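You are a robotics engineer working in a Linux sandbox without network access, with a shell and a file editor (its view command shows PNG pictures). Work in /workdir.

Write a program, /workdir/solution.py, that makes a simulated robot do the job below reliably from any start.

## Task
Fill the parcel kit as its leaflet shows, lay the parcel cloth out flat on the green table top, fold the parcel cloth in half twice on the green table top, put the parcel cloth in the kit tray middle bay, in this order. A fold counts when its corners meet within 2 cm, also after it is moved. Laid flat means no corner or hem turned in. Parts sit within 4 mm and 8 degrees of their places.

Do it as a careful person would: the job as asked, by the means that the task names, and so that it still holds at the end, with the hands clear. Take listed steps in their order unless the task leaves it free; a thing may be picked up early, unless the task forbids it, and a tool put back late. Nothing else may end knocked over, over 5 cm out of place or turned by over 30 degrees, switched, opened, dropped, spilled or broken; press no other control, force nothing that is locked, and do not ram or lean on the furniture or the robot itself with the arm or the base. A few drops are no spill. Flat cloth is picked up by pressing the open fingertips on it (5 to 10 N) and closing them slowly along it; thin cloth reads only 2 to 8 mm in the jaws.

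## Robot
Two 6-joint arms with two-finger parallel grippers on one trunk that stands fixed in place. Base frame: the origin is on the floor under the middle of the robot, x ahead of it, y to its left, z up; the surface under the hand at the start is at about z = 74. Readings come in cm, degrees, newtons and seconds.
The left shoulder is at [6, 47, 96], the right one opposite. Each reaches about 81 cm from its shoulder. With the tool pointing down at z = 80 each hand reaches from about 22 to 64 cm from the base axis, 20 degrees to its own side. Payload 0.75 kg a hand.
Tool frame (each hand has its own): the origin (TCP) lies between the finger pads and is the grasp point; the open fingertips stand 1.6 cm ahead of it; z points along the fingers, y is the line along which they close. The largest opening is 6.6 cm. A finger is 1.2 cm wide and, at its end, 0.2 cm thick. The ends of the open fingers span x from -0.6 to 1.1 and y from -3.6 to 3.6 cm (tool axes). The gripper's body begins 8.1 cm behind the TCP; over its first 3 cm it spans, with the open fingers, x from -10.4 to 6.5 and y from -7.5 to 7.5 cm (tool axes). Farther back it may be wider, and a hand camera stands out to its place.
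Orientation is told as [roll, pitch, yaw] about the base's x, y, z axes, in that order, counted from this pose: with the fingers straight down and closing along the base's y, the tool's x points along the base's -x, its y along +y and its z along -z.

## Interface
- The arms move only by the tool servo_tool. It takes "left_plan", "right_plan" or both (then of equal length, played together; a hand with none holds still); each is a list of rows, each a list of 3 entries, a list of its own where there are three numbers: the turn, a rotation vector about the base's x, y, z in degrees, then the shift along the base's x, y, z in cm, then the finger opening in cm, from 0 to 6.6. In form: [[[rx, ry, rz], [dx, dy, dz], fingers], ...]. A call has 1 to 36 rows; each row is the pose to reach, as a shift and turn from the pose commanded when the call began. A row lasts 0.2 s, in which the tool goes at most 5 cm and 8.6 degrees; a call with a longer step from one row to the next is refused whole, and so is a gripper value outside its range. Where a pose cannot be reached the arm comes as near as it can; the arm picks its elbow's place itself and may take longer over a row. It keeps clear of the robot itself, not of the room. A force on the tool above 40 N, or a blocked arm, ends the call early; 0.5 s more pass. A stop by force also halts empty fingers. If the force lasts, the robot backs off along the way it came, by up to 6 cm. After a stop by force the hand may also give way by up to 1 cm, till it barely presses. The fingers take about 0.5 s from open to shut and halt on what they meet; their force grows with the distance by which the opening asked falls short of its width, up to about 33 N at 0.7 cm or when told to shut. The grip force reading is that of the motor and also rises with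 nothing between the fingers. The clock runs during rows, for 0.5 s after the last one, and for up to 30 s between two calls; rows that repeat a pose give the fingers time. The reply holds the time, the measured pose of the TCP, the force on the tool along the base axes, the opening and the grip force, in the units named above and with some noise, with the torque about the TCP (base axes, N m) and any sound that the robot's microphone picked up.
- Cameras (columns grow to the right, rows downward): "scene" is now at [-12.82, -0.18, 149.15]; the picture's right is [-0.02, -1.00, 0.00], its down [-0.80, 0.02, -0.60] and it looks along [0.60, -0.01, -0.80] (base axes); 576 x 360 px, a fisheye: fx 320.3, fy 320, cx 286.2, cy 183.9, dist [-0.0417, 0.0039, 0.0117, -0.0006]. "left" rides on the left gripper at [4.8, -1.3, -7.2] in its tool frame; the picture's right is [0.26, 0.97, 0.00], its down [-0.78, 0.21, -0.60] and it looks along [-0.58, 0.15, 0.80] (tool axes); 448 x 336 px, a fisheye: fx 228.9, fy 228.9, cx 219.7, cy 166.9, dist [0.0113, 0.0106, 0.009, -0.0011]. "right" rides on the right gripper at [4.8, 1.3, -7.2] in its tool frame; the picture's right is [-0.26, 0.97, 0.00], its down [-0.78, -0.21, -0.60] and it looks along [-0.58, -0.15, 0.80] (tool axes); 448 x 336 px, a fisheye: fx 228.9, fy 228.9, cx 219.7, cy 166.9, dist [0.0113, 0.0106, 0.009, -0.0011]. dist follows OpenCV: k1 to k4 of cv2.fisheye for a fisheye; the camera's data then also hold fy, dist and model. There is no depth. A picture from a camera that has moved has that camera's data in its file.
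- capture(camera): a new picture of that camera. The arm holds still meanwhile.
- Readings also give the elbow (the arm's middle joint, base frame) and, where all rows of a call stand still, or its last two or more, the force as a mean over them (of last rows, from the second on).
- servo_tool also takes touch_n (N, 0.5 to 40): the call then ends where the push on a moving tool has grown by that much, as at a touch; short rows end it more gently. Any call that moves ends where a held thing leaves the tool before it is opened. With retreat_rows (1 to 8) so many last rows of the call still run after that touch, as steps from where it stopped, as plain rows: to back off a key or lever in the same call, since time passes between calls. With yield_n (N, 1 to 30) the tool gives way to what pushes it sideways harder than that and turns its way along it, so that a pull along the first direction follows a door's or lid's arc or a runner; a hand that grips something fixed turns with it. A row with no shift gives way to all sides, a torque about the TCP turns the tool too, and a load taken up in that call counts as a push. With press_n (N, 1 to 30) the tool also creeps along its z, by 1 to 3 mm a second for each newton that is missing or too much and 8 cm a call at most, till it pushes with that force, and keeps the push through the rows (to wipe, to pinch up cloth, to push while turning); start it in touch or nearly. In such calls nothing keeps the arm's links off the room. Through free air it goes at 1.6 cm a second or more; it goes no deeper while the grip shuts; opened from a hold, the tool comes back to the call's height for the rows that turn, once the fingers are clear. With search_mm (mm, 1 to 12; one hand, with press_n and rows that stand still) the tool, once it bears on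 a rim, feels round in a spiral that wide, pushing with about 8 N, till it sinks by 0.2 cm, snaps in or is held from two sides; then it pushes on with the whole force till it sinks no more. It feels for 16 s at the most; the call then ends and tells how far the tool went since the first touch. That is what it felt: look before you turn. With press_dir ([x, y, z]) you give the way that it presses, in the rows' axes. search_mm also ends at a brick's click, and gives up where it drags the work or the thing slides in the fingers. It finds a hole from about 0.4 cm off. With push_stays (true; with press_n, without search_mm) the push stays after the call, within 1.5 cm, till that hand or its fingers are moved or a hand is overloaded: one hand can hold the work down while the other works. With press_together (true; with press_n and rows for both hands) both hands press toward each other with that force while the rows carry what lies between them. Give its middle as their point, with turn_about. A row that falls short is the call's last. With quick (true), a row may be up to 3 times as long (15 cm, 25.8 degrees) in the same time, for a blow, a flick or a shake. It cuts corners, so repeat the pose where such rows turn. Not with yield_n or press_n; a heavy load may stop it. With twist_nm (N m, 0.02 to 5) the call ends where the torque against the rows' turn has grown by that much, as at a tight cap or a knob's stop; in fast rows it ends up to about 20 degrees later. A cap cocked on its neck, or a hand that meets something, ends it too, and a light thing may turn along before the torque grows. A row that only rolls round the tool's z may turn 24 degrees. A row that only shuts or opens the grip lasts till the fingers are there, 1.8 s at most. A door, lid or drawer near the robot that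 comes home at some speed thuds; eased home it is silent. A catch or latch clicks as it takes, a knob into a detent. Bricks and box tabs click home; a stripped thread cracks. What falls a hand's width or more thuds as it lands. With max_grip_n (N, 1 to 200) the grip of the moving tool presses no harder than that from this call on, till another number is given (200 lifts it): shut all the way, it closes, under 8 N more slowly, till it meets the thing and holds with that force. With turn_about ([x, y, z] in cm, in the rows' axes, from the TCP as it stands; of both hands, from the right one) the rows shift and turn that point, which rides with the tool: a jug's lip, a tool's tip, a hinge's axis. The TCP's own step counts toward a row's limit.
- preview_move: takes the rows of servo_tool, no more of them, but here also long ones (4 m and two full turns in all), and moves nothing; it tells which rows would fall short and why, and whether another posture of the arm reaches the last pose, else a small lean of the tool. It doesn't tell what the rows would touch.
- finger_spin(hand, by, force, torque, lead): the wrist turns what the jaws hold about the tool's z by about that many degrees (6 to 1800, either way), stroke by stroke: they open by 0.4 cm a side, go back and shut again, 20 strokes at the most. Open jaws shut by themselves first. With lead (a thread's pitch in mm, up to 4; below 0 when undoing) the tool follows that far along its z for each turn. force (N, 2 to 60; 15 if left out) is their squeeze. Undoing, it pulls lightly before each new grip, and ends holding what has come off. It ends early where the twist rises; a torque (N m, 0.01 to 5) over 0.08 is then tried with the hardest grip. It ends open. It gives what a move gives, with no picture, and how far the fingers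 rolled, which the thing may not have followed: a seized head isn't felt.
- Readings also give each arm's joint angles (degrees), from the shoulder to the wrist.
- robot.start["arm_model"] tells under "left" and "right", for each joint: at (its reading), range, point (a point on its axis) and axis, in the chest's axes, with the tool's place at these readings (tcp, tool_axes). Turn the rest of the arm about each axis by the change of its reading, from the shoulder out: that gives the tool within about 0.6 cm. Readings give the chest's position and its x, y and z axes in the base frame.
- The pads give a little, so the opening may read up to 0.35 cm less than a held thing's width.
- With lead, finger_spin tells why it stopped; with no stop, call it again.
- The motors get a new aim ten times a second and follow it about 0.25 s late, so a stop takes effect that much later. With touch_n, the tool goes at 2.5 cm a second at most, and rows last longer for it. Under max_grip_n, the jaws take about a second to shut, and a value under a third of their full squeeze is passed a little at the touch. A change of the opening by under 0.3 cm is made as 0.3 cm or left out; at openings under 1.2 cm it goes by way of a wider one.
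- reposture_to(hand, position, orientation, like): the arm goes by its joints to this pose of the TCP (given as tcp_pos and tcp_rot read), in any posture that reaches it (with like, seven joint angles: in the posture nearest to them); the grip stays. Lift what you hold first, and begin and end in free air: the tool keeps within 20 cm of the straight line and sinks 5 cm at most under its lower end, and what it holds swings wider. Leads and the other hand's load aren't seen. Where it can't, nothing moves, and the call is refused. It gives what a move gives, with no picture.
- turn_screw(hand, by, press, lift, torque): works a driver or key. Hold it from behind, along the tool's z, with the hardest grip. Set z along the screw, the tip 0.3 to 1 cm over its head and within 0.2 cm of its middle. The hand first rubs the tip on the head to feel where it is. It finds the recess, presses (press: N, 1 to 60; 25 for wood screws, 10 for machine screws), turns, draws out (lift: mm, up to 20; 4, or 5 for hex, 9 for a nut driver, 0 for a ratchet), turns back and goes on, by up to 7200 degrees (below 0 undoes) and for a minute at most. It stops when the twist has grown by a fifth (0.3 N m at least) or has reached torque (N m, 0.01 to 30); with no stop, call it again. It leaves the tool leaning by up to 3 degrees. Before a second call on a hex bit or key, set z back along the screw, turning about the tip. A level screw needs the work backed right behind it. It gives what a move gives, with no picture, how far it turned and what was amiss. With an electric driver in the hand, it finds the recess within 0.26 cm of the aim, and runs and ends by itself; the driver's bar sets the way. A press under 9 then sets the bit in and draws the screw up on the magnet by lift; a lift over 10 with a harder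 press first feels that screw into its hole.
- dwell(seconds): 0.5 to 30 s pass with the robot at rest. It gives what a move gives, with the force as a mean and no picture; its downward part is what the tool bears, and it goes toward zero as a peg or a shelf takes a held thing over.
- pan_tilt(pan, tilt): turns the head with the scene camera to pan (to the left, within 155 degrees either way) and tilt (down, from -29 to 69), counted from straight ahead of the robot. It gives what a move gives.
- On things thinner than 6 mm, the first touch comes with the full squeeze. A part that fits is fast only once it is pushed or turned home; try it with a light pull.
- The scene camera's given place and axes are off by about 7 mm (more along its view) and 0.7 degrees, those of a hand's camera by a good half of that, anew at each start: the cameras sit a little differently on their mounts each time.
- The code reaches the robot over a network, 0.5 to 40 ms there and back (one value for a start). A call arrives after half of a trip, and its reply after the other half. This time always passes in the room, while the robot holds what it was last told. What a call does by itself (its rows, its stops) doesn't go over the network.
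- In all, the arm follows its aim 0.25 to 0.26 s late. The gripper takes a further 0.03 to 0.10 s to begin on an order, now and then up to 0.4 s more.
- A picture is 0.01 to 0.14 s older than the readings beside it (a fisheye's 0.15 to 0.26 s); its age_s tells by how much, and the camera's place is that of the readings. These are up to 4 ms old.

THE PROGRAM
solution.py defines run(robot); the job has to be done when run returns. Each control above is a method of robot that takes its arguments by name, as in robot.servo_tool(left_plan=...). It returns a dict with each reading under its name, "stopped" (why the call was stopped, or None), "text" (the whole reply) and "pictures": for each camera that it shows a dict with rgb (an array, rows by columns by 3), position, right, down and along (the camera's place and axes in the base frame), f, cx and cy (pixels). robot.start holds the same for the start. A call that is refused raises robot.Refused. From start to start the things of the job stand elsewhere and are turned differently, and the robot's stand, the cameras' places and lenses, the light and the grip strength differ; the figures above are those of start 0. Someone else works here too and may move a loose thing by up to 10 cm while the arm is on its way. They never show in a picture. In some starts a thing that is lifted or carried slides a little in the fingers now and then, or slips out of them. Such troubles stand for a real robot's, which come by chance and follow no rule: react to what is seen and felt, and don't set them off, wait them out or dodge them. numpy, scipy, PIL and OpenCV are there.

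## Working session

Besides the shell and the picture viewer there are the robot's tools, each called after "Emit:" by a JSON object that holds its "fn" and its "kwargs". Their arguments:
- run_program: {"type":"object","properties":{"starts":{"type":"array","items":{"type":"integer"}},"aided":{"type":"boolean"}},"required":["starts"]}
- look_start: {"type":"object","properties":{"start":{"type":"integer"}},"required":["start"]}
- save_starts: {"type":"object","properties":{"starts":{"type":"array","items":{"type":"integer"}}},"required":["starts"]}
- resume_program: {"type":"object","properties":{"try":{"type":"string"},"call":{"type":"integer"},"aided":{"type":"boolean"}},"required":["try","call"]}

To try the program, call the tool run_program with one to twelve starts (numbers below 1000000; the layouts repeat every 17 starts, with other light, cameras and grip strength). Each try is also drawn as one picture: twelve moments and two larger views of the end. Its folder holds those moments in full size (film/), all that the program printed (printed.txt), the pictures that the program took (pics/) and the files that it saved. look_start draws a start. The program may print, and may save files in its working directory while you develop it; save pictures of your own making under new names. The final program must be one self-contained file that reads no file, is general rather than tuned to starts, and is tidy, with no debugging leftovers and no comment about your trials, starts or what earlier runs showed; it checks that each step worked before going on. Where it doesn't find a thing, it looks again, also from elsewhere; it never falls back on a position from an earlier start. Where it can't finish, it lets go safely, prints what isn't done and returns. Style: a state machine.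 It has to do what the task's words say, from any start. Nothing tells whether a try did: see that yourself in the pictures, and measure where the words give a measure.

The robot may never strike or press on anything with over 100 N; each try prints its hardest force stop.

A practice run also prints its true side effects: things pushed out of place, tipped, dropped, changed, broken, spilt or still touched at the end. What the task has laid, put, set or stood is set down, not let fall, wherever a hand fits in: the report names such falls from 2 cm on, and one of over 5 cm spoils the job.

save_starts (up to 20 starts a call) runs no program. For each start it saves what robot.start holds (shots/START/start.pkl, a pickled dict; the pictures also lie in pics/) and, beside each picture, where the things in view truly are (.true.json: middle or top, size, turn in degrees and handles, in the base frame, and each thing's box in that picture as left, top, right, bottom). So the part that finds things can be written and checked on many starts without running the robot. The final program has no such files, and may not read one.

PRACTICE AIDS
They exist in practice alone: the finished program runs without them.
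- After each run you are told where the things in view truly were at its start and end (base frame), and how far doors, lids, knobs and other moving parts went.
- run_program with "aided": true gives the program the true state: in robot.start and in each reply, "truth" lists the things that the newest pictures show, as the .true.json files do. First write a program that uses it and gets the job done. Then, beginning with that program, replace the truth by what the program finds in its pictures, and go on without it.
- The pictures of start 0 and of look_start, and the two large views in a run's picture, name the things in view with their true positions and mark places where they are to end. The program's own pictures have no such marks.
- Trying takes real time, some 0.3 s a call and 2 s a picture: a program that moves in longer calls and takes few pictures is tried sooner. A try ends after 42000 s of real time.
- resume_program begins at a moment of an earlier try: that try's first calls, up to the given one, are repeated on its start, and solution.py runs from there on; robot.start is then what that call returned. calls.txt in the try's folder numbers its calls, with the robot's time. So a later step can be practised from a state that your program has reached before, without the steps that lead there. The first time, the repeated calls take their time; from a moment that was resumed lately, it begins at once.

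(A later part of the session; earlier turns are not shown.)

```bash
cd /workdir; cat dev/prim.py; sed -n 1,80p dev/strat.py; cat dev/e14.py; cat dev/t60.py; cat dev/t61.py
```

```text
from sim import *
def hd(v): return np.degrees(np.arctan2(v[1], v[0]))
def vec(a): return np.array([np.cos(np.radians(a)), np.sin(np.radians(a)), 0])
def press(s, goals, F=8, z=.3):
    "goals: hand -> (xy point, R or None); goes down until pressing with F"
    s.move({h: (np.r_[p[:2], min(h.p[2], z + 1.2)], R) for h, (p, R) in goals.items()})
    s.move({h: (np.r_[p[:2], z - F / 12], R) for h, (p, R) in goals.items()}, 5); s.wait(.1)
def pinch(s, goals, F=8, z=.3, up=2.):
    "goals: hand -> (point, R, opening, draw)"
    for h, (p, R, w, d) in goals.items(): s.jump(h, np.r_[p[:2], 3.5], R, w)
    press(s, {h: g[:2] for h, g in goals.items()}, F, z)
    s.move({h: (h.p + g[3], None, -.7) for h, g in goals.items()}); s.wait(.15)
    s.move({h: (np.r_[h.p[:2], up],) for h in goals}, 8)
def through(s, ways, v=14, name=None):
    "ways: hand -> list of (p, R)"
    for k, st in enumerate(zip(*ways.values())):
        s.move(dict(zip(ways, st)), v)
        if name: s.snap(f'{name}{k}')
def rise(s, hs, z=7): s.move({h: (np.r_[h.p[:2], z],) for h in hs}, 18)
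def away(s):
    for h, y in zip(s.hands, (60, -60)): s.jump(h, (0, y, 30))
def width(h): return round(h.w + h.dw, 2)
def caught(s, h):
    "number of separate patches of cloth in the jaws"
    if h.stuck is None or not len(h.stuck[0]): return 0
    r = s.rest[h.stuck[0]]; D = np.linalg.norm(r[:, None] - r, axis=-1); return 2 if D.max() > 8 else 1
from prim import *
import itertools, multiprocessing as mp, time
rng = np.random.default_rng()
def N(sd): return np.r_[rng.normal(0, sd, 2), 0]
class Ear:
    def __init__(e, tip, along, across, angle, margins):
        e.tip, e.along, e.across = tip * (1, 1, 0), along, across; e.start = e.tip + margins[0] * along + margins[1] * across
        e.way = np.cos(np.radians(angle)) * along + np.sin(np.radians(angle)) * across
    def at(e, d): return e.start + d * e.way
def T(way, lean=np.zeros(3), heel=0): return rv(lean) @ tool(hd(way), 0, heel + rng.normal(0, .5))
def ears(s, tips, along, P):
    across = unit((tips[0] - tips[1]) * (1, 1, 0)); along = np.cross(across, Z) * np.sign(np.cross(across, Z) @ along)
    return {h: Ear(t, along, a, ang, m) for h, t, a, ang, m in zip(s.hands, tips, (-across, across), P['ang'], P['m']) if ang is not None}
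def wipe(s, es, depth=4.3, heel=1.5, F=6, z=.7, w=6.6):
    for h, e in es.items(): s.jump(h, e.at(depth) + 4.5 * Z, T(e.way, heel=heel), 0.05)
    press(s, {h: (h.p, None) for h in es}, F, z); s.move({h: (h.p - w / 2 * e.way, None, w) for h, e in es.items()}, vw=6); rise(s, es, 5); s.wait(.1); away(s)
def cached(s, name, make):
    import os; f = '/tmp/state_%s_%d_%d.npy' % (name, s.nx, s.tag)
    if not os.path.exists(f): np.save(f, make())
    return np.load(f)
def once(s, short):
    "once folded by a simulated crease-lift, length along x, crease at +y"
    def make():
        for k in range(6):
            CL(s, dict(ys=(-13, 13) if short else (-15, 15), w=5., heel=35, short=short), 1); s.wait(.5); s.put(s.x.copy()); s.wait(.3)
            if score(s, 1) < .9 and s.tangles() == 0: break
        print('start', s.tag, short, k, score(s, 1)); x = s.x.copy(); x[:, :2] -= (x.max(0) + x.min(0))[:2] / 2; return x @ rz(90).T
    return cached(s, 'once%d' % short, make)
def start(s, layers, short=False):
    "cloth with its length along x; gives the corner ids (held end left/right, tail left/right) or -1 for a crease end"
    if layers == 1:
        s.flat((0, 0), 0 if not short else 90)
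    else:
        s.put(once(s, short)); s.wait(.1)
def quad(s):
    "left/right tips of the +x end and of the -x end (outline)"
    x = s.x[s.x[:, 2] < 1.5]; f = lambda d: x[(x @ d).argmax()] * (1, 1, 0)
    return np.array([f(X + Y), f(X - Y)]), np.array([f(-X + Y), f(-X - Y)])
def fan(s): c = s.c; return [round(float(v), 1) for v in (c - c.mean(0))[np.argsort(c[:, 2])][:, :2].T.ravel()]
def trail(s, p0, aw, H, P, z):
    dr = P.get('drag', 4); hl = P.get('heel', 0); R0 = {h: h.R for h in p0}; tu = P.get('bow', .09)
    for u in (1, .75, .5, .25, .1): s.move({h: (p + ((H + dr) * u - tu * H * np.sin(np.pi * u)) * aw + (H * u + .7 + z * (1 - u)) * Z, rv(hl * (1 - u) / .9 * np.cross(aw, Z)) @ R0[h]) for h, p in p0.items()}, 12)
def CL(s, P, layers, tries=0):
    start(s, layers, P.get('short', False)); tips, tail = quad(s); mid = np.vstack([tips, tail]).mean(0) + P.get('bias', 0) * X; w = P['w']; Ln = (tips - tail)[:, 0].mean(); hs = dict(zip(s.hands[::-1], P['ys']))
    p0 = {h: mid + y * Y + N(.2) for h, y in hs.items()}; pinch(s, {h: (p, T(X), w, 0 * X) for h, p in p0.items()}, P.get('F', 9), .35 * layers); s.snap('pinched ' + str([float(width(h)) for h in hs])); H = Ln / 2 - w / 2
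    if caught(s, s.R) < layers and tries < 3: return CL(s, P, layers, tries + 1)
    s.move({h: (p + (H + 3) * Z,) for h, p in p0.items()}); s.wait(.5); s.snap('hang'); c = s.c; log = ['t%d' % tries]
    trail(s, {h: p + (H + 4) * X for h, p in p0.items()}, -X, H, P, .35 * layers); s.move({h: (np.r_[h.p[:2], .7 * layers + .3],) for h in hs}, 8); s.snap('landed')
    s.move({h: (None, None, 3.) for h in hs}); s.move({h: (h.p + P.get('out', 3) * X + 2.5 * Z,) for h in hs}); rise(s, hs); s.wait(.3); away(s); s.snap('up')
    return log + [score(s, layers)]
def packet(s):
    "twice folded, tips at (-x,-y), length along x"
    if not hasattr(s, 'pk'):
        s.flat(); s.put(s.folded(s.x, 0, 0) @ rz(90).T); s.wait(.4); x = s.x.copy(); x[:, 2] = np.minimum(x[:, 2], 1.0); y = s.folded(x, 0, 0, 1.2)
        top = x[:, 0] > 2; y[top, 0] += np.clip((x[top, 0] - 2) / 8, 0, 1) * (x[top, 0] + y[top, 0]) * -1; s.put(y); s.wait(1.); s.pk = s.x.copy()
    s.put(s.pk); s.wait(.05)
def ST(s, P, layers):
    packet(s); log = [score(s, 2)]; h = s.R; tip = s.c.mean(0) * (1, 1, 0); lo, hi = s.x.min(0) * (1, 1, 0), s.x.max(0) * (1, 1, 0); mid = (lo + hi) / 2
    p = tip + np.r_[P['at'], 0] + N(.2); way = vec(P['way']); w = P['w']; draw = P.get('draw', 0) * w / 2 * way; s.snap('start')
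    pinch(s, {h: (p, T(way), w, draw)}, P.get('F', 10), 1.3, 3.5); s.snap('pinched %.2f' % width(h)); log.append(score(s, 2)); p0 = h.p * (1, 1, 0); aw = unit(mid - p0)
    H = ((s.pk - p0) @ aw).max(); s.move({h: (p0 + .4 * H * aw + .55 * H * Z,)}); s.move({h: (p0 + (H + 3) * aw + (H + 4) * Z,)}, 20); s.wait(.5); s.snap('hang'); log.append(score(s, 2))
    dr = P.get('drag', 4)
    for u in (1, .75, .5, .25, .1): s.move({h: (p0 + ((H + dr) * u - .09 * H * np.sin(np.pi * u)) * aw + (H * u + .7 + 1.3 * (1 - u)) * Z,)}, 12)
    s.snap('low'); rel = P.get('rel', 'undo')
    if rel == 'undo': press(s, {h: (p0, None)}, 6, 1.3); log.append(score(s, 2)); s.snap('landed'); s.move({h: (h.p - draw, None, w)}, vw=6)
    else: s.move({h: (p0 + rel[0] * Z,)}, 8); log.append(score(s, 2)); s.snap('landed'); s.move({h: (h.p - draw * rel[1] / w, None, rel[1])}, vw=6)
    rise(s, [h]); s.wait(.2); away(s); s.snap('up'); es = {h: Ear(tip, X, Y, 45, (0, 0))}
    return log + finish(s, es, P, 2, [])
def finish(s, es, P, layers, log):
    log.append(score(s, layers))
    for k, wp in enumerate(P.get('wipes', ())):
        wipe(s, {h: Ear(e.tip + N(.2), e.along, e.across, wp[0], wp[1]) for h, e in es.items()}, *wp[2:], z=.35 * 2 * layers); s.snap('wipe%d' % k); log.append(score(s, layers))
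    return log
def score(s, layers):
    c = s.c[:, :2]; D = np.linalg.norm(c[:, None] - c, axis=-1)
    if layers == 2: return round(float(max(D[0, 1], D[2, 3], D[0, 3], D[1, 2])), 1)
    return round(float(min(max(D[0, 1], D[2, 3]), max(D[0, 3], D[1, 2]))), 1)
def take(s, P, layers, tries=0):
    start(s, layers, P.get('short', False)); tips, tail = quad(s); es = ears(s, tips + [N(.2), N(.2)], -X, P); w = P['w']; Ln = (tips - tail)[:, 0].mean()
    pinch(s, {h: (e.at(w / 2), T(e.way, P.get('pitch', (0, 0))[0] * Y), w, w / 2 * e.way) for h, e in es.items()}, 8, .35 * layers); s.snap('pinched ' + str([float(width(h)) for h in es]))
# ---- dev: full aided run with variants
import os, time, traceback, json
def bias(job):
    A, B = [], []
    for t in job.finder.parts:
        c = [np.array(u['centre']) for u in dbg.STATE.get('truth') or [] if u['name'] == t.shape.name]
        if t.T is not None and c:
            c = min(c, key=lambda p: norm(p - t.middle))
            if norm(c - t.middle) < 2.5: A.append(c[:2]); B.append(t.middle[:2])
    if len(A) > 3:
        A, B = np.array(A), np.array(B); a, b = A - A.mean(0), B - B.mean(0)
        ang = np.degrees(np.arctan2((a[:, 0] * b[:, 1] - a[:, 1] * b[:, 0]).sum(), (a * b).sum()))
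        R = turn(2, ang); dbg.BIAS[0] = pose(np.r_[B.mean(0), 0] - R @ np.r_[A.mean(0), 0], R); log('BIAS', len(A), ang, B.mean(0) - A.mean(0))
def ticket():
    "a number that no other start of this run has drawn"
    d = '/workdir/dev/tickets/' + os.path.basename(os.getcwd())[:3]; os.makedirs(d, exist_ok=True)
    for k in range(99):
        try: os.close(os.open(f'{d}/{k}', os.O_CREAT | os.O_EXCL)); return k
        except FileExistsError: pass

def variant(k):
    return {'wipes': k % 2}
def survey(job):
    n = job.survey(); bias(job); return n
CAP = 90
def run(robot):
    job, T0 = Job(robot), time.time()
    V = variant(ticket()); dbg.V.update({'quick': 1, 'keep': 1, 'go on': 1, 'trace': 1, 'veto': 0} | V); log('XP VARIANT', V)
    def wrap_state(name, f):
        def g(job):
            late = (time.time() - T0) / 60 - CAP
            if late > 0 and name not in ('finish', 'check', 'stow', 'square') or name == 'spread' and late > -22 or name in ('pull', 'untuck') and late > -12:
                log('TIME UP'); dbg.status('end'); return 'done'
            try:
                n = f(job); log('did', name, 'min', (time.time() - T0) / 60)
                return n
            except Retry:
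                if name == 'check': log('XP failed', traceback.format_exc()[-200:]); return 'finish'
                raise
            except Exception as e:
                log('EXCEPTION', traceback.format_exc()); raise Retry('EXCEPTION ' + repr(e)[:80])
        return g
    Job.STATES = {k: wrap_state(k, f) for k, f in (Job.STATES | {'survey': survey}).items()}
    Job.PATIENCE = {'kit': 14, 'cloth': 46}; job.run(); log('REAL MIN', (time.time() - T0) / 60, 'cpu', time.process_time())
# fold / stow history: t60.py RUN "starts" [names]
import sys,re,numpy as np
np.set_printoptions(suppress=True,linewidth=200,precision=1)
def rows(run,s):
    out=[]
    for l in open(f'/workdir/runs/{run}_start{s}/log.txt'):
        m=re.match(r'\[(\d+) \d+\] XP (\S+(?: fold| slide)?) spread (\S+) \(3d (\S+)\) rel (.*?) mean \[(.*?)\]',l)
        if m:
            C=np.array([float(x) for x in re.findall(r'-?\d+\.\d+',m[5])]).reshape(4,3); C[:,:2]+=[float(x) for x in m[6].split()]
            out.append((m[2],int(m[1]),C))
        elif ' lifted ' in l: out.append(('lift',0,' '.join(l.split()[3:])))
    return out
if __name__=='__main__':
  for s in sys.argv[2].split():
    R=rows(sys.argv[1],s); print('==',s); k0=next((i for i,r in enumerate(R) if r[0]=='f-taken'),1)-1
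    for name,n,C in R[k0:]:
        if name=='lift': print('     lift',C); continue
        if len(sys.argv)>3 and name not in sys.argv[3].split(','): continue
        d=lambda i,j:C[i]-C[j]; far=np.linalg.norm(C[:,None]-C,axis=-1); H=np.linalg.norm(C[:,None,:2]-C[:,:2],axis=-1)
        if far.max()>12:
            P=[(0,1),(3,2)] if far[0,1]<far[0,3] else [(0,3),(1,2)]
            print('  %4d %-12s'%(n,name),*['c%d-c%d %s'%(j,i,d(j,i)) for i,j in P])
        else:
            o=np.argsort(C[:,2]); print('  %4d %-12s %.1f/%.1f'%(n,name,H.max(),far.max()),*['c%d %s'%(k,C[k]-np.r_[C[0,:2],0]) for k in range(4)])
# tow stages: absolute x, z of the tips
import sys,numpy as np,json
from t60 import rows
for s in sys.argv[2].split():
    R=rows(sys.argv[1],s); k=max(i for i,r in enumerate(R) if r[0]=='s-before'); T={json.loads(l)[0]:json.loads(l) for l in open(f'/workdir/runs/{sys.argv[1]}_start{s}/trace.txt')}
    print('==',s,[r[2] for r in R[k:] if r[0]=='lift'])
    for name,n,C in R[k:]:
        if name in('lift','stowed'): continue
        t=T[max(m for m in T if m<=n)][2][1]
        print('  %-9s hand %5.1f %4.1f |'%(name,t[0],t[2]-74),'x',' '.join('%5.1f'%C[i,0] for i in (1,0,3,2)),'| z',' '.join('%4.1f'%C[i,2] for i in (1,0,3,2)),'| reach',' '.join('%4.1f'%np.hypot(C[i,0]-t[0],C[i,2]+74-t[2]) for i in (1,0,3,2)))
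```

```bash
cd /workdir/dev; python3 t60.py 029 "123 124 125 126 127 129 132 133" 2>&1 | head -120
```

```text
== 123
     lift 0 ((left 4.50 0.21) (right 4.50 0.27))
   395 f-taken      c1-c0 [25.6  0.  -0.2] c2-c3 [26.   0.1 -0.2]
   397 f-hanging    c1-c0 [2.5 0.4 0. ] c2-c3 [0.4 0.3 0.1]
   398 f-grazed     c1-c0 [1.1 0.4 0. ] c2-c3 [1.2 0.3 0. ]
   399 f-landed     c1-c0 [ 0.3  0.3 -0.6] c2-c3 [ 0.6  0.4 -0.3]
   401 f-released   c1-c0 [ 0.3  0.3 -0.7] c2-c3 [ 0.6  0.4 -0.3]
   405 looked       c1-c0 [ 0.3  0.3 -0.7] c2-c3 [ 0.6  0.4 -0.3]
   410 before       c1-c0 [ 0.3  0.3 -0.7] c2-c3 [ 0.6  0.4 -0.3]
     lift 0 ((left 4.40 0.41) (right 4.40 0.43))
   420 taken        c1-c0 [ 0.3  0.3 -0.7] c2-c3 [1.1 0.6 0.5]
   422 drawn        c1-c0 [ 0.3  0.4 -0.6] c2-c3 [ 1.1  0.3 -0.3]
   424 aim          5.0/8.3 c0 [0.  0.  0.7] c1 [0.3 0.4 0.1] c2 [ 2.  -4.1  6.7] c3 [ 0.8 -4.6  6.7]
   428 folded       2.1/2.1 c0 [0.  0.  0.2] c1 [0.3 0.1 0.1] c2 [ 0.6 -0.2  1. ] c3 [0.  1.8 0.8]
   435 wiped        2.1/2.2 c0 [0.  0.  0.2] c1 [0.3 0.2 0.1] c2 [0.6 0.2 0.5] c3 [0.3 2.1 0.7]
   440 wiped        3.0/3.1 c0 [0.  0.  0.2] c1 [0.3 0.2 0.1] c2 [0.6 1.3 0.3] c3 [0.7 2.9 0.9]
   445 looked       3.0/3.1 c0 [0.  0.  0.2] c1 [0.3 0.2 0.1] c2 [0.6 1.3 0.3] c3 [0.7 2.9 0.9]
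   448 before slide 3.0/3.1 c0 [0.  0.  0.2] c1 [0.3 0.2 0.1] c2 [0.6 1.3 0.3] c3 [0.7 2.9 0.9]
   460 slid         2.8/2.9 c0 [0.  0.  0.2] c1 [ 0.2 -0.3  0.1] c2 [ 1.1 -0.6  0.3] c3 [ 2.7 -0.8  0.8]
   463 looked       2.8/2.9 c0 [0.  0.  0.2] c1 [ 0.2 -0.3  0.1] c2 [ 1.1 -0.6  0.3] c3 [ 2.7 -0.8  0.8]
   466 s-before     2.8/2.9 c0 [0.  0.  0.2] c1 [ 0.2 -0.3  0.1] c2 [ 1.1 -0.6  0.3] c3 [ 2.7 -0.8  0.8]
     lift 0 ((right 5.00 0.90))
   477 s-taken      2.9/3.0 c0 [0.  0.  0.2] c1 [ 0.2 -0.3  0.1] c2 [ 1.1 -0.5  0.3] c3 [ 2.8 -0.8  0.8]
   479 s-raised     2.8/2.9 c0 [0.  0.  0.2] c1 [ 0.2 -0.3  0.1] c2 [ 0.9 -0.3  0.4] c3 [ 2.8 -0.3  0.8]
   481 s-half       3.0/3.0 c0 [0.  0.  0.3] c1 [ 0.4 -0.3  0.1] c2 [0.2 0.  1.1] c3 [ 3.  -0.5  0.2]
   483 s-landed     2.1/2.5 c0 [0.  0.  0.6] c1 [ 0.1 -0.2  0.5] c2 [-0.9 -0.2  0.9] c3 [ 1.1 -0.7  2.4]
   485 s-opened     1.9/2.4 c0 [0.  0.  0.6] c1 [ 0.1 -0.2  0.5] c2 [-0.8 -0.2  0.9] c3 [ 1.1 -0.5  2.4]
   490 b-wiped      1.9/2.4 c0 [0.  0.  0.6] c1 [ 0.2 -0.1  0.5] c2 [-0.8 -0.2  0.9] c3 [ 1.1 -0.5  2.4]
   495 b-wiped      1.9/2.4 c0 [0.  0.  0.6] c1 [ 0.2 -0.2  0.5] c2 [-0.5 -0.2  0.9] c3 [ 1.4 -0.5  2.3]
   500 b-wiped      0.4/1.8 c0 [0.  0.  0.6] c1 [ 0.2 -0.3  0.5] c2 [ 0.  -0.2  0.9] c3 [ 0.2 -0.4  2.3]
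   506 b-jogged     0.7/2.0 c0 [0.  0.  0.8] c1 [ 0.  -0.7  0.6] c2 [-0.1 -0.1  1.9] c3 [ 0.  -0.3  2.6]
   512 b-jogged     0.7/2.1 c0 [0.  0.  0.8] c1 [ 0.1 -0.6  0.6] c2 [-0.2  0.   1.9] c3 [ 0.  -0.1  2.6]
   514 stowed       0.7/2.1 c0 [0.  0.  0.8] c1 [ 0.1 -0.6  0.6] c2 [-0.2  0.   1.9] c3 [ 0.  -0.1  2.6]
== 124
     lift 0 ((left 4.50 0.20) (right 4.50 0.22))
   485 f-taken      c1-c0 [25.2 -1.  -0.2] c2-c3 [25.3 -0.5  0.4]
   487 f-hanging    c1-c0 [ 1.9 -0.4  0.2] c2-c3 [ 0.4 -0.1  0. ]
   488 f-grazed     c1-c0 [ 1.4 -0.5  0.1] c2-c3 [ 0.6 -0.1  0. ]
   489 f-landed     c1-c0 [ 0.9 -0.4  0.1] c2-c3 [0.9 0.  0. ]
   491 f-released   c1-c0 [ 1.  -0.4  0.1] c2-c3 [ 0.9 -0.1  0. ]
   495 looked       c1-c0 [ 1.  -0.4  0.1] c2-c3 [ 0.9 -0.1  0. ]
   499 before       c1-c0 [ 1.  -0.4  0.1] c2-c3 [ 0.9 -0.1  0. ]
     lift 0 ((left 4.40 0.42) (right 4.40 0.28))
   509 taken        c1-c0 [ 1.  -0.3  0.1] c2-c3 [ 1.3  0.3 -0.4]
   511 drawn        c1-c0 [ 1.  -0.2  0.1] c2-c3 [ 1.3 -0.3 -0.4]
   513 aim          5.6/7.4 c0 [0.  0.  0.1] c1 [ 1.  -0.2  0.2] c2 [ 1.7 -5.3  4.8] c3 [ 0.4 -5.4  5.2]
   517 folded       2.3/2.7 c0 [0.  0.  0.3] c1 [ 1.1 -0.1  0.1] c2 [ 2.  -0.7  2. ] c3 [0.2 0.8 1.9]
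   524 wiped        2.0/2.3 c0 [0.  0.  0.3] c1 [ 1.1 -0.2  0.1] c2 [ 1.6 -0.4  1.9] c3 [0.1 0.9 1.8]
   529 wiped        1.9/2.2 c0 [0.  0.  0.3] c1 [ 1.  -0.1  0.1] c2 [1.4 0.4 1.7] c3 [-0.1  1.4  1.3]
   534 looked       1.9/2.2 c0 [0.  0.  0.3] c1 [ 1.  -0.1  0.1] c2 [1.4 0.4 1.7] c3 [-0.1  1.4  1.3]
   538 before slide 1.9/2.2 c0 [0.  0.  0.3] c1 [ 1.  -0.1  0.1] c2 [1.4 0.4 1.7] c3 [-0.1  1.4  1.3]
   549 slid         1.9/2.2 c0 [0.  0.  0.3] c1 [-0.2 -1.   0.1] c2 [ 0.4 -1.3  1.7] c3 [1.4 0.  1.3]
   555 looked       1.9/2.2 c0 [0.  0.  0.3] c1 [-0.2 -1.   0.1] c2 [ 0.4 -1.3  1.7] c3 [1.4 0.  1.3]
   558 s-before     1.9/2.2 c0 [0.  0.  0.3] c1 [-0.2 -1.   0.1] c2 [ 0.4 -1.3  1.7] c3 [1.4 0.  1.3]
     lift 0 ((right 5.00 0.76))
   569 s-taken      1.8/2.2 c0 [0.  0.  0.3] c1 [-0.2 -1.   0.1] c2 [ 0.  -1.2  1.8] c3 [ 1.4 -0.1  1.3]
   571 s-raised     1.9/2.2 c0 [0.  0.  0.3] c1 [-0.2 -1.   0.1] c2 [-0.3 -1.   1.8] c3 [1.3 0.1 1.3]
   573 s-half       1.5/2.2 c0 [0.  0.  0.1] c1 [-0.3 -1.   0.1] c2 [-0.8 -0.1  2. ] c3 [0.7 0.  0.4]
   575 s-landed     2.4/3.0 c0 [0.  0.  1.7] c1 [-0.6 -0.1  1.3] c2 [-2.3 -0.8  3.4] c3 [ 0.  -0.4  2.9]
   577 s-opened     2.4/3.0 c0 [0.  0.  1.7] c1 [-0.6 -0.1  1.2] c2 [-2.3 -0.8  3.4] c3 [ 0.  -0.4  2.9]
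   583 b-jogged     0.9/3.8 c0 [0.  0.  0.6] c1 [0.  0.  0.5] c2 [-0.9 -0.2  4.2] c3 [ 0.  -0.3  3. ]
   589 b-jogged     1.1/3.8 c0 [0.  0.  0.7] c1 [0.  0.  0.5] c2 [-1.1 -0.1  4.1] c3 [ 0.  -0.3  3. ]
   591 stowed       1.1/3.8 c0 [0.  0.  0.7] c1 [0.  0.  0.5] c2 [-1.1 -0.1  4.1] c3 [ 0.  -0.3  3. ]
== 125
     lift 0 ((left 4.50 0.21) (right 4.50 0.23))
   426 f-taken      c1-c0 [25.5 -1.  -0.4] c2-c3 [25.9 -0.9  0. ]
   428 f-hanging    c1-c0 [ 0.5 -0.8  0. ] c2-c3 [0.5 0.  0.1]
   429 f-grazed     c1-c0 [ 0.7 -1.4  0.3] c2-c3 [1.3 0.1 0. ]
   430 f-landed     c1-c0 [ 0.9 -0.1 -0.2] c2-c3 [ 1.1  0.  -0.1]
   432 f-released   c1-c0 [ 0.7 -0.2 -0.2] c2-c3 [1.2 0.  0. ]
   436 looked       c1-c0 [ 0.7 -0.2 -0.2] c2-c3 [1.2 0.  0. ]
   441 before       c1-c0 [ 0.7 -0.2 -0.2] c2-c3 [1.2 0.  0. ]
     lift 0 ((left 4.40 0.42) (right 4.40 0.23))
   452 taken        c1-c0 [ 0.8 -0.2 -0.2] c2-c3 [ 0.8  0.8 -0.3]
   454 drawn        c1-c0 [ 0.7 -0.1 -0.2] c2-c3 [ 0.7  0.  -1. ]
   456 aim          6.4/8.3 c0 [0.  0.  0.6] c1 [ 0.8 -0.2  0.4] c2 [ 1.7 -5.8  5.3] c3 [ 0.8 -6.3  6. ]
   460 folded       2.7/2.8 c0 [0.  0.  0.6] c1 [ 0.7 -0.2  0.3] c2 [ 1.7 -1.8  2. ] c3 [0.7 0.7 1.9]
   466 wiped        2.7/2.7 c0 [0.  0.  0.6] c1 [ 0.7 -0.1  0.3] c2 [ 1.5 -1.8  2. ] c3 [0.7 0.8 1.9]
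   471 wiped        1.5/1.7 c0 [0.  0.  0.5] c1 [ 0.7 -0.2  0.3] c2 [ 1.3 -0.2  1.4] c3 [0.5 1.1 1.4]
   476 looked       1.5/1.7 c0 [0.  0.  0.5] c1 [ 0.7 -0.2  0.3] c2 [ 1.3 -0.2  1.4] c3 [0.5 1.1 1.4]
   479 before slide 1.5/1.7 c0 [0.  0.  0.5] c1 [ 0.7 -0.2  0.3] c2 [ 1.3 -0.2  1.4] c3 [0.5 1.1 1.4]
   490 slid         1.4/1.7 c0 [0.  0.  0.5] c1 [ 0.  -0.7  0.3] c2 [ 0.  -1.4  1.4] c3 [ 1.2 -0.6  1.3]
   496 looked       1.4/1.7 c0 [0.  0.  0.5] c1 [ 0.  -0.7  0.3] c2 [ 0.  -1.4  1.4] c3 [ 1.2 -0.6  1.3]
   499 s-before     1.4/1.7 c0 [0.  0.  0.5] c1 [ 0.  -0.7  0.3] c2 [ 0.  -1.4  1.4] c3 [ 1.2 -0.6  1.3]
     lift 0 ((right 5.00 0.36))
   509 s-taken      1.8/1.8 c0 [0.  0.  0.5] c1 [-0.1 -0.7  0.2] c2 [-0.4 -1.2  1.5] c3 [ 1.2 -0.4  1.3]
   511 s-raised     1.7/1.8 c0 [0.  0.  0.5] c1 [-0.1 -0.6  0.2] c2 [-0.3 -1.1  1.5] c3 [ 1.3 -0.4  1.2]
   513 s-half       1.6/1.7 c0 [0.  0.  3.8] c1 [ 0.4 -0.5  3.6] c2 [-0.7 -0.8  4.4] c3 [ 0.8 -0.3  4.9]
   515 s-landed     1.5/1.5 c0 [0.  0.  0.9] c1 [ 0.3 -0.4  0.8] c2 [-0.5 -0.6  1.9] c3 [ 1.  -0.3  1.8]
   517 s-opened     1.6/1.6 c0 [0.  0.  0.8] c1 [ 0.3 -0.4  0.8] c2 [-0.6 -0.6  1.9] c3 [ 1.  -0.3  1.8]
   522 b-wiped      1.7/1.7 c0 [0.  0.  0.8] c1 [ 0.2 -0.4  0.7] c2 [-0.7 -0.6  1.9] c3 [ 1.  -0.3  1.8]
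   527 b-wiped      1.6/1.6 c0 [0.  0.  0.7] c1 [ 0.2 -0.4  0.6] c2 [-0.5 -0.5  1.9] c3 [ 1.1 -0.2  1.7]
   532 b-wiped      1.7/1.7 c0 [0.  0.  0.6] c1 [ 0.2 -0.3  0.6] c2 [-0.5 -0.4  1.8] c3 [ 1.2 -0.1  1.7]
   538 b-jogged     1.7/1.8 c0 [0. 0. 1.] c1 [ 0.4 -0.2  1. ] c2 [-0.2 -0.3  1.8] c3 [ 1.5 -0.2  2. ]
   544 b-jogged     1.7/1.7 c0 [0.  0.  0.9] c1 [0.4 0.  0.6] c2 [-0.2  0.   1.7] c3 [1.5 0.  1.7]
   546 stowed       1.7/1.7 c0 [0.  0.  0.9] c1 [0.4 0.  0.6] c2 [-0.2  0.   1.7] c3 [1.5 0.  1.7]
== 126
     lift 0 ((left 4.50 0.21) (right 4.50 0.23))
   432 f-taken      c1-c0 [25.2 -0.3 -0.4] c2-c3 [25.  -0.2  0. ]
   434 f-hanging    c1-c0 [ 1.3  0.  -0.1] c2-c3 [0.5 0.  0.1]
   435 f-grazed     c1-c0 [ 0.5 -0.9  0. ] c2-c3 [ 0.2 -0.2  0. ]
   436 f-landed     c1-c0 [ 1.1  0.1 -0.4] c2-c3 [1.  0.1 0. ]
   438 f-released   c1-c0 [ 1.1  0.1 -0.4] c2-c3 [1.  0.1 0. ]
   442 looked       c1-c0 [ 1.1  0.1 -0.4] c2-c3 [1.  0.1 0. ]
   447 before       c1-c0 [ 1.1  0.1 -0.4] c2-c3 [1.  0.1 0. ]
     lift 0 ((left 4.40 0.42) (right 4.40 0.23))
   460 taken        c1-c0 [ 1.2  0.1 -0.4] c2-c3 [ 0.8  0.7 -0.1]
   462 drawn        c1-c0 [ 1.1  0.3 -0.4] c2-c3 [ 0.9  0.3 -0.5]
   464 aim          5.6/8.7 c0 [0.  0.  0.5] c1 [1.1 0.3 0.1] c2 [ 2.5 -4.7  6.2] c3 [ 1.7 -5.3  6.7]
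   468 folded       5.5/5.5 c0 [0.  0.  0.5] c1 [1.1 0.4 0.1] c2 [ 3.8 -4.   0.7] c3 [ 2.7 -2.3  2.2]
   474 wiped        9.2/9.2 c0 [0.  0.  0.5] c1 [1.1 0.3 0.1] c2 [ 4.7 -3.4  1.7] c3 [1.9 5.4 1.2]
   480 wiped        5.6/5.7 c0 [0.  0.  0.5] c1 [1.2 0.3 0.1] c2 [2.5 4.1 1.5] c3 [1.9 5.3 1.2]
   485 looked       5.6/5.7 c0 [0.  0.  0.5] c1 [1.2 0.3 0.1] c2 [2.5 4.1 1.5] c3 [1.9 5.3 1.2]
   489 before slide 5.6/5.7 c0 [0.  0.  0.5] c1 [1.2 0.3 0.1] c2 [2.5 4.1 1.5] c3 [1.9 5.3 1.2]
   499 slid         5.7/5.7 c0 [0.  0.  0.5] c1 [ 0.3 -1.1  0.1] c2 [ 4.  -2.6  1.5] c3 [ 5.2 -2.3  1.2]
   505 looked       5.7/5.7 c0 [0.  0.  0.5] c1 [ 0.3 -1.1  0.1] c2 [ 4.  -2.6  1.5] c3 [ 5.2 -2.3  1.2]
   508 s-before     5.7/5.7 c0 [0.  0.  0.5] c1 [ 0.3 -1.1  0.1] c2 [ 4.  -2.6  1.5] c3 [ 5.2 -2.3  1.2]
     lift 0 ((right 5.00 0.76))
   520 s-taken      5.7/5.8 c0 [0.  0.  0.5] c1 [ 0.2 -1.1  0.1] c2 [ 3.6 -2.7  1.4] c3 [ 5.1 -2.6  1.2]
   522 s-raised     5.8/5.8 c0 [0.  0.  0.5] c1 [ 0.4 -1.1  0.1] c2 [ 4.  -2.   1.4] c3 [ 5.5 -1.7  1.2]
```

```bash
cd /workdir/dev; python3 t61.py 029 "123 124 125 126 127 129 132 133" 2>&1 | grep -v -e wiped ; ls ../runs/029_start124/dbg | tail -32 | tr '\n' ' '
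```

```text
== 123 ['0 ((right 5.00 0.90))']
  s-before  hand  58.0  5.4 | x  75.8  75.6  78.3  76.7 | z  0.1  0.2  0.8  0.3 | reach 18.5 18.3 20.8 19.3
  s-taken   hand  60.0  2.1 | x  76.1  75.9  78.7  77.0 | z  0.1  0.2  0.8  0.3 | reach 16.3 16.1 18.8 17.1
  s-raised  hand  52.1  9.3 | x  64.4  64.2  67.0  65.1 | z  0.1  0.2  0.8  0.4 | reach 15.3 15.1 17.1 15.7
  s-half    hand  40.2  9.7 | x  54.9  54.5  57.5  54.6 | z  0.1  0.3  0.2  1.1 | reach 17.5 17.0 19.7 16.8
  s-landed  hand  32.0  1.5 | x  50.4  50.3  51.4  49.4 | z  0.5  0.6  2.4  0.9 | reach 18.4 18.3 19.4 17.4
  s-opened  hand  29.2 13.0 | x  50.4  50.3  51.4  49.5 | z  0.5  0.6  2.4  0.9 | reach 24.6 24.5 24.6 23.6
  b-jogged  hand  47.0  6.9 | x  51.4  51.4  51.4  51.3 | z  0.6  0.8  2.6  1.9 | reach  7.6  7.5  6.1  6.6
  b-jogged  hand  47.2  6.8 | x  51.4  51.3  51.3  51.1 | z  0.6  0.8  2.6  1.9 | reach  7.5  7.3  5.9  6.3
== 124 ['0 ((right 5.00 0.76))']
  s-before  hand  51.5  5.3 | x  69.5  69.7  71.1  70.1 | z  0.1  0.3  1.3  1.7 | reach 18.7 18.8 20.0 18.9
  s-taken   hand  53.5  2.0 | x  69.9  70.1  71.5  70.1 | z  0.1  0.3  1.3  1.8 | reach 16.5 16.7 18.0 16.6
  s-raised  hand  46.9  8.9 | x  59.3  59.5  60.8  59.2 | z  0.1  0.3  1.3  1.8 | reach 15.2 15.3 15.9 14.2
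  s-half    hand  34.8  9.7 | x  50.1  50.4  51.1  49.6 | z  0.1  0.1  0.4  2.0 | reach 18.0 18.3 18.7 16.7
  s-landed  hand  26.7  1.8 | x  45.6  46.2  46.2  43.9 | z  1.3  1.7  2.9  3.4 | reach 18.9 19.5 19.5 17.3
  s-opened  hand  24.0 13.2 | x  45.6  46.2  46.2  43.9 | z  1.2  1.7  2.9  3.4 | reach 24.7 25.0 24.5 22.2
  b-jogged  hand  41.7  7.1 | x  46.8  46.8  46.8  45.9 | z  0.5  0.6  3.0  4.2 | reach  8.3  8.2  6.5  5.1
  b-jogged  hand  41.9  7.1 | x  46.9  46.9  46.9  45.8 | z  0.5  0.7  3.0  4.1 | reach  8.3  8.1  6.5  4.9
== 125 ['0 ((right 5.00 0.36))']
  s-before  hand  58.1  5.2 | x  75.6  75.6  76.8  75.6 | z  0.3  0.5  1.3  1.4 | reach 18.1 18.1 19.0 17.8
  s-taken   hand  60.3  1.8 | x  74.4  74.5  75.7  74.1 | z  0.2  0.5  1.3  1.5 | reach 14.2 14.3 15.4 13.8
  s-raised  hand  51.9  8.9 | x  61.8  61.9  63.2  61.6 | z  0.2  0.5  1.2  1.5 | reach 13.2 13.1 13.7 12.3
  s-half    hand  39.9  9.6 | x  51.3  50.9  51.7  50.2 | z  3.6  3.8  4.9  4.4 | reach 12.9 12.5 12.8 11.6
  s-landed  hand  31.8  1.7 | x  46.4  46.1  47.1  45.6 | z  0.8  0.9  1.8  1.9 | reach 14.6 14.3 15.3 13.8
  s-opened  hand  29.1 12.8 | x  46.4  46.1  47.1  45.5 | z  0.8  0.8  1.8  1.9 | reach 21.1 20.8 21.1 19.7
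  b-jogged  hand  46.8  6.9 | x  49.6  49.2  50.7  49.0 | z  1.0  1.0  2.0  1.8 | reach  6.5  6.3  6.3  5.5
  b-jogged  hand  47.2  7.0 | x  49.6  49.2  50.7  49.0 | z  0.6  0.9  1.7  1.7 | reach  6.8  6.4  6.4  5.6
== 126 ['0 ((right 5.00 0.76))']
  s-before  hand  51.5  5.1 | x  67.7  67.4  72.6  71.4 | z  0.1  0.5  1.2  1.5 | reach 17.0 16.6 21.5 20.3
  s-taken   hand  54.0  2.1 | x  68.3  68.1  73.2  71.7 | z  0.1  0.5  1.2  1.4 | reach 14.5 14.2 19.2 17.7
  s-raised  hand  46.7  9.1 | x  56.5  56.1  61.6  60.1 | z  0.1  0.5  1.2  1.4 | reach 13.3 12.8 16.9 15.5
  s-half    hand  34.7  9.7 | x  47.7  48.0  51.7  49.4 | z  0.7  1.2  1.2  0.8 | reach 15.8 15.8 19.0 17.2
  s-landed  hand  26.4  1.6 | x  42.8  42.9  44.8  44.0 | z  0.5  0.9  3.0  2.1 | reach 16.4 16.5 18.4 17.6
  s-opened  hand  24.1 13.0 | x  42.7  42.8  44.9  43.9 | z  0.5  0.9  3.0  2.1 | reach 22.4 22.2 23.0 22.6
  b-jogged  hand  41.3  6.7 | x  43.2  43.3  45.1  45.3 | z  0.5  0.8  3.0  1.5 | reach  6.5  6.3  5.3  6.6
  b-jogged  hand  41.7  7.0 | x  43.4  43.5  44.6  45.2 | z  0.5  1.1  3.3  2.0 | reach  6.7  6.1  4.7  6.1
== 127 ['0 ((right 5.00 0.76))']
  s-before  hand  56.9  5.3 | x  75.0  75.4  76.5  75.1 | z  0.1  0.4  1.1  1.7 | reach 18.9 19.2 20.1 18.6
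  s-taken   hand  59.3  1.9 | x  75.8  76.1  77.2  74.8 | z  0.1  0.4  1.1  1.7 | reach 16.6 16.9 18.0 15.5
  s-raised  hand  51.0  8.8 | x  64.5  64.7  65.7  62.6 | z  0.1  0.4  1.1  1.6 | reach 16.0 16.0 16.6 13.6
  s-half    hand  39.0  9.5 | x  55.1  55.4  56.1  53.4 | z  0.1  0.2  0.2  3.0 | reach 18.6 18.8 19.5 15.8
  s-landed  hand  30.9  1.6 | x  50.1  50.3  50.3  47.0 | z  0.7  1.0  2.2  1.1 | reach 19.3 19.5 19.4 16.1
  s-opened  hand  28.2 12.7 | x  50.1  50.3  50.3  47.2 | z  0.7  1.0  2.2  1.1 | reach 25.0 25.0 24.5 22.3
  b-jogged  hand  46.1  6.7 | x  50.1  50.4  50.4  48.4 | z  0.5  0.9  3.8  4.8 | reach  7.4  7.3  5.2  3.0
  b-jogged  hand  46.4  6.8 | x  49.9  50.4  50.4  48.9 | z  0.6  0.5  3.7  3.7 | reach  7.1  7.5  5.1  4.0
== 129 ['0 ((right 5.00 0.99))']
  s-before  hand  52.3  5.3 | x  71.1  70.9  71.2  70.4 | z  0.1  0.3  1.0  1.5 | reach 19.5 19.2 19.4 18.5
  s-taken   hand  54.1  2.0 | x  70.9  70.9  71.1  70.0 | z  0.1  0.4  1.1  1.5 | reach 16.9 16.9 17.0 15.9
  s-raised  hand  46.7  9.0 | x  59.0  58.9  59.0  58.0 | z  0.1  0.4  1.1  1.5 | reach 15.2 14.9 14.6 13.6
  s-half    hand  34.6  9.6 | x  48.8  48.8  49.2  48.3 | z  0.1  0.2  0.7  2.2 | reach 17.0 17.0 17.0 15.5
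  s-landed  hand  26.5  1.7 | x  44.3  44.2  44.1  42.6 | z  0.5  0.9  1.5  1.7 | reach 17.8 17.7 17.6 16.1
  s-opened  hand  24.1 12.9 | x  44.3  44.2  44.1  42.6 | z  0.5  0.9  1.5  1.7 | reach 23.8 23.5 23.1 21.7
  b-jogged  hand  41.4  6.9 | x  45.4  45.4  44.8  44.0 | z  0.5  1.1  4.3  3.4 | reach  7.6  7.1  4.3  4.4
  b-jogged  hand  41.8  6.9 | x  45.4  45.4  44.6  44.1 | z  0.5  1.0  4.1  3.4 | reach  7.3  6.9  3.9  4.2
== 132 ['0 ((right 5.00 0.40))']
  s-before  hand  53.3  5.2 | x  71.5  70.6  72.3  70.8 | z  0.1  0.2  0.7  0.8 | reach 18.9 18.0 19.5 18.0
  s-taken   hand  55.3  2.0 | x  72.0  71.1  72.5  70.7 | z  0.1  0.3  0.7  0.9 | reach 16.9 15.9 17.3 15.5
  s-raised  hand  47.7  9.0 | x  60.4  59.4  60.5  58.5 | z  0.1  0.4  0.9  0.6 | reach 15.5 14.5 15.1 13.7
  s-half    hand  35.8  9.6 | x  50.7  49.8  50.3  48.9 | z  0.1  1.7  1.8  3.6 | reach 17.7 16.1 16.5 14.4
  s-landed  hand  27.6  1.8 | x  46.1  44.5  44.9  42.9 | z  0.5  0.9  1.3  1.1 | reach 18.6 17.0 17.3 15.4
  s-opened  hand  24.8 13.0 | x  46.2  44.6  45.0  43.1 | z  0.5  0.8  1.3  1.0 | reach 24.8 23.2 23.3 21.9
  b-jogged  hand  42.6  7.0 | x  46.9  46.2  46.7  45.3 | z  0.5  1.7  2.2  1.3 | reach  7.8  6.4  6.3  6.3
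  b-jogged  hand  42.9  6.9 | x  46.9  46.5  46.9  45.3 | z  0.5  0.9  1.4  1.3 | reach  7.6  7.1  6.9  6.2
== 133 ['0 ((right 5.00 0.80))']
  s-before  hand  56.7  5.1 | x  75.0  74.9  76.3  75.4 | z  0.1  0.3  1.0  1.6 | reach 19.0 18.8 20.0 19.0
  s-taken   hand  59.0  2.0 | x  76.0  75.8  77.3  75.3 | z  0.1  0.3  1.0  1.6 | reach 17.1 16.9 18.4 16.3
  s-raised  hand  51.4  9.0 | x  64.3  64.2  65.5  63.6 | z  0.1  0.3  1.0  1.6 | reach 15.7 15.5 16.3 14.3
  s-half    hand  39.5  9.5 | x  54.2  54.2  55.1  54.1 | z  0.1  0.3  0.2  2.2 | reach 17.5 17.4 18.2 16.4
  s-landed  hand  31.3  1.7 | x  50.0  50.0  50.5  48.4 | z  0.5  0.7  1.5  2.2 | reach 18.7 18.7 19.2 17.1
  s-opened  hand  28.5 12.8 | x  50.0  50.0  50.5  48.4 | z  0.5  0.7  1.5  2.2 | reach 24.7 24.6 24.7 22.5
  b-jogged  hand  46.2  7.0 | x  50.6  50.6  50.6  50.6 | z  0.5  1.2  2.8  3.2 | reach  7.9  7.3  6.1  5.8
  b-jogged  hand  46.5  7.0 | x  50.8  50.7  50.8  50.6 | z  0.5  0.8  2.4  2.4 | reach  7.8  7.5  6.3  6.1
0475_top.jpg 0475_v-scene.jpg 0477_v-left.jpg 0478_v-right.jpg 0493_v-left.jpg 0494_v-right.jpg 0495_top.jpg 0495_v-scene.jpg 0498_v-left.jpg 0499_v-right.jpg 0509_taken-left.jpg 0511_v-scene.jpg 0513_v-left.jpg 0517_folded-left.jpg 0532_v-left.jpg 0533_v-right.jpg 0534_top.jpg 0534_v-scene.jpg 0538_v-right.jpg 0551_v-right.jpg 0552_v-scene.jpg 0554_v-right.jpg 0555_top.jpg 0555_v-scene.jpg 0558_v-right.jpg 0569_s-taken-right.jpg 0571_s-raised-scene.jpg 0573_s-half-scene.jpg 0575_s-landed-right.jpg 0583_b-jogged-right.jpg 0589_b-jogged-right.jpg 0591_check-right.jpg 
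```

```bash
cd /workdir; python3 - <<'E'
import cv2,glob,numpy as np
rows=[]
for s in (124,133,129):
    d=f'runs/029_start{s}/dbg/'
    ims=[]
    for pat in ('s-taken-right','s-raised-scene','s-half-scene','s-landed-right','check-right'):
        f=sorted(glob.glob(d+'*'+pat+'*'))[-1]; im=cv2.imread(f)
        if 'scene' in pat:
            h,w=im.shape[:2]; im=im[int(h*.15):int(h*.65),int(w*.58):int(w*.98)]
        ims.append(cv2.resize(im,(384,288)))
    rows.append(np.hstack(ims))
cv2.imwrite('pics/a.png',np.vstack(rows))
E
```

```text
(no output)
```

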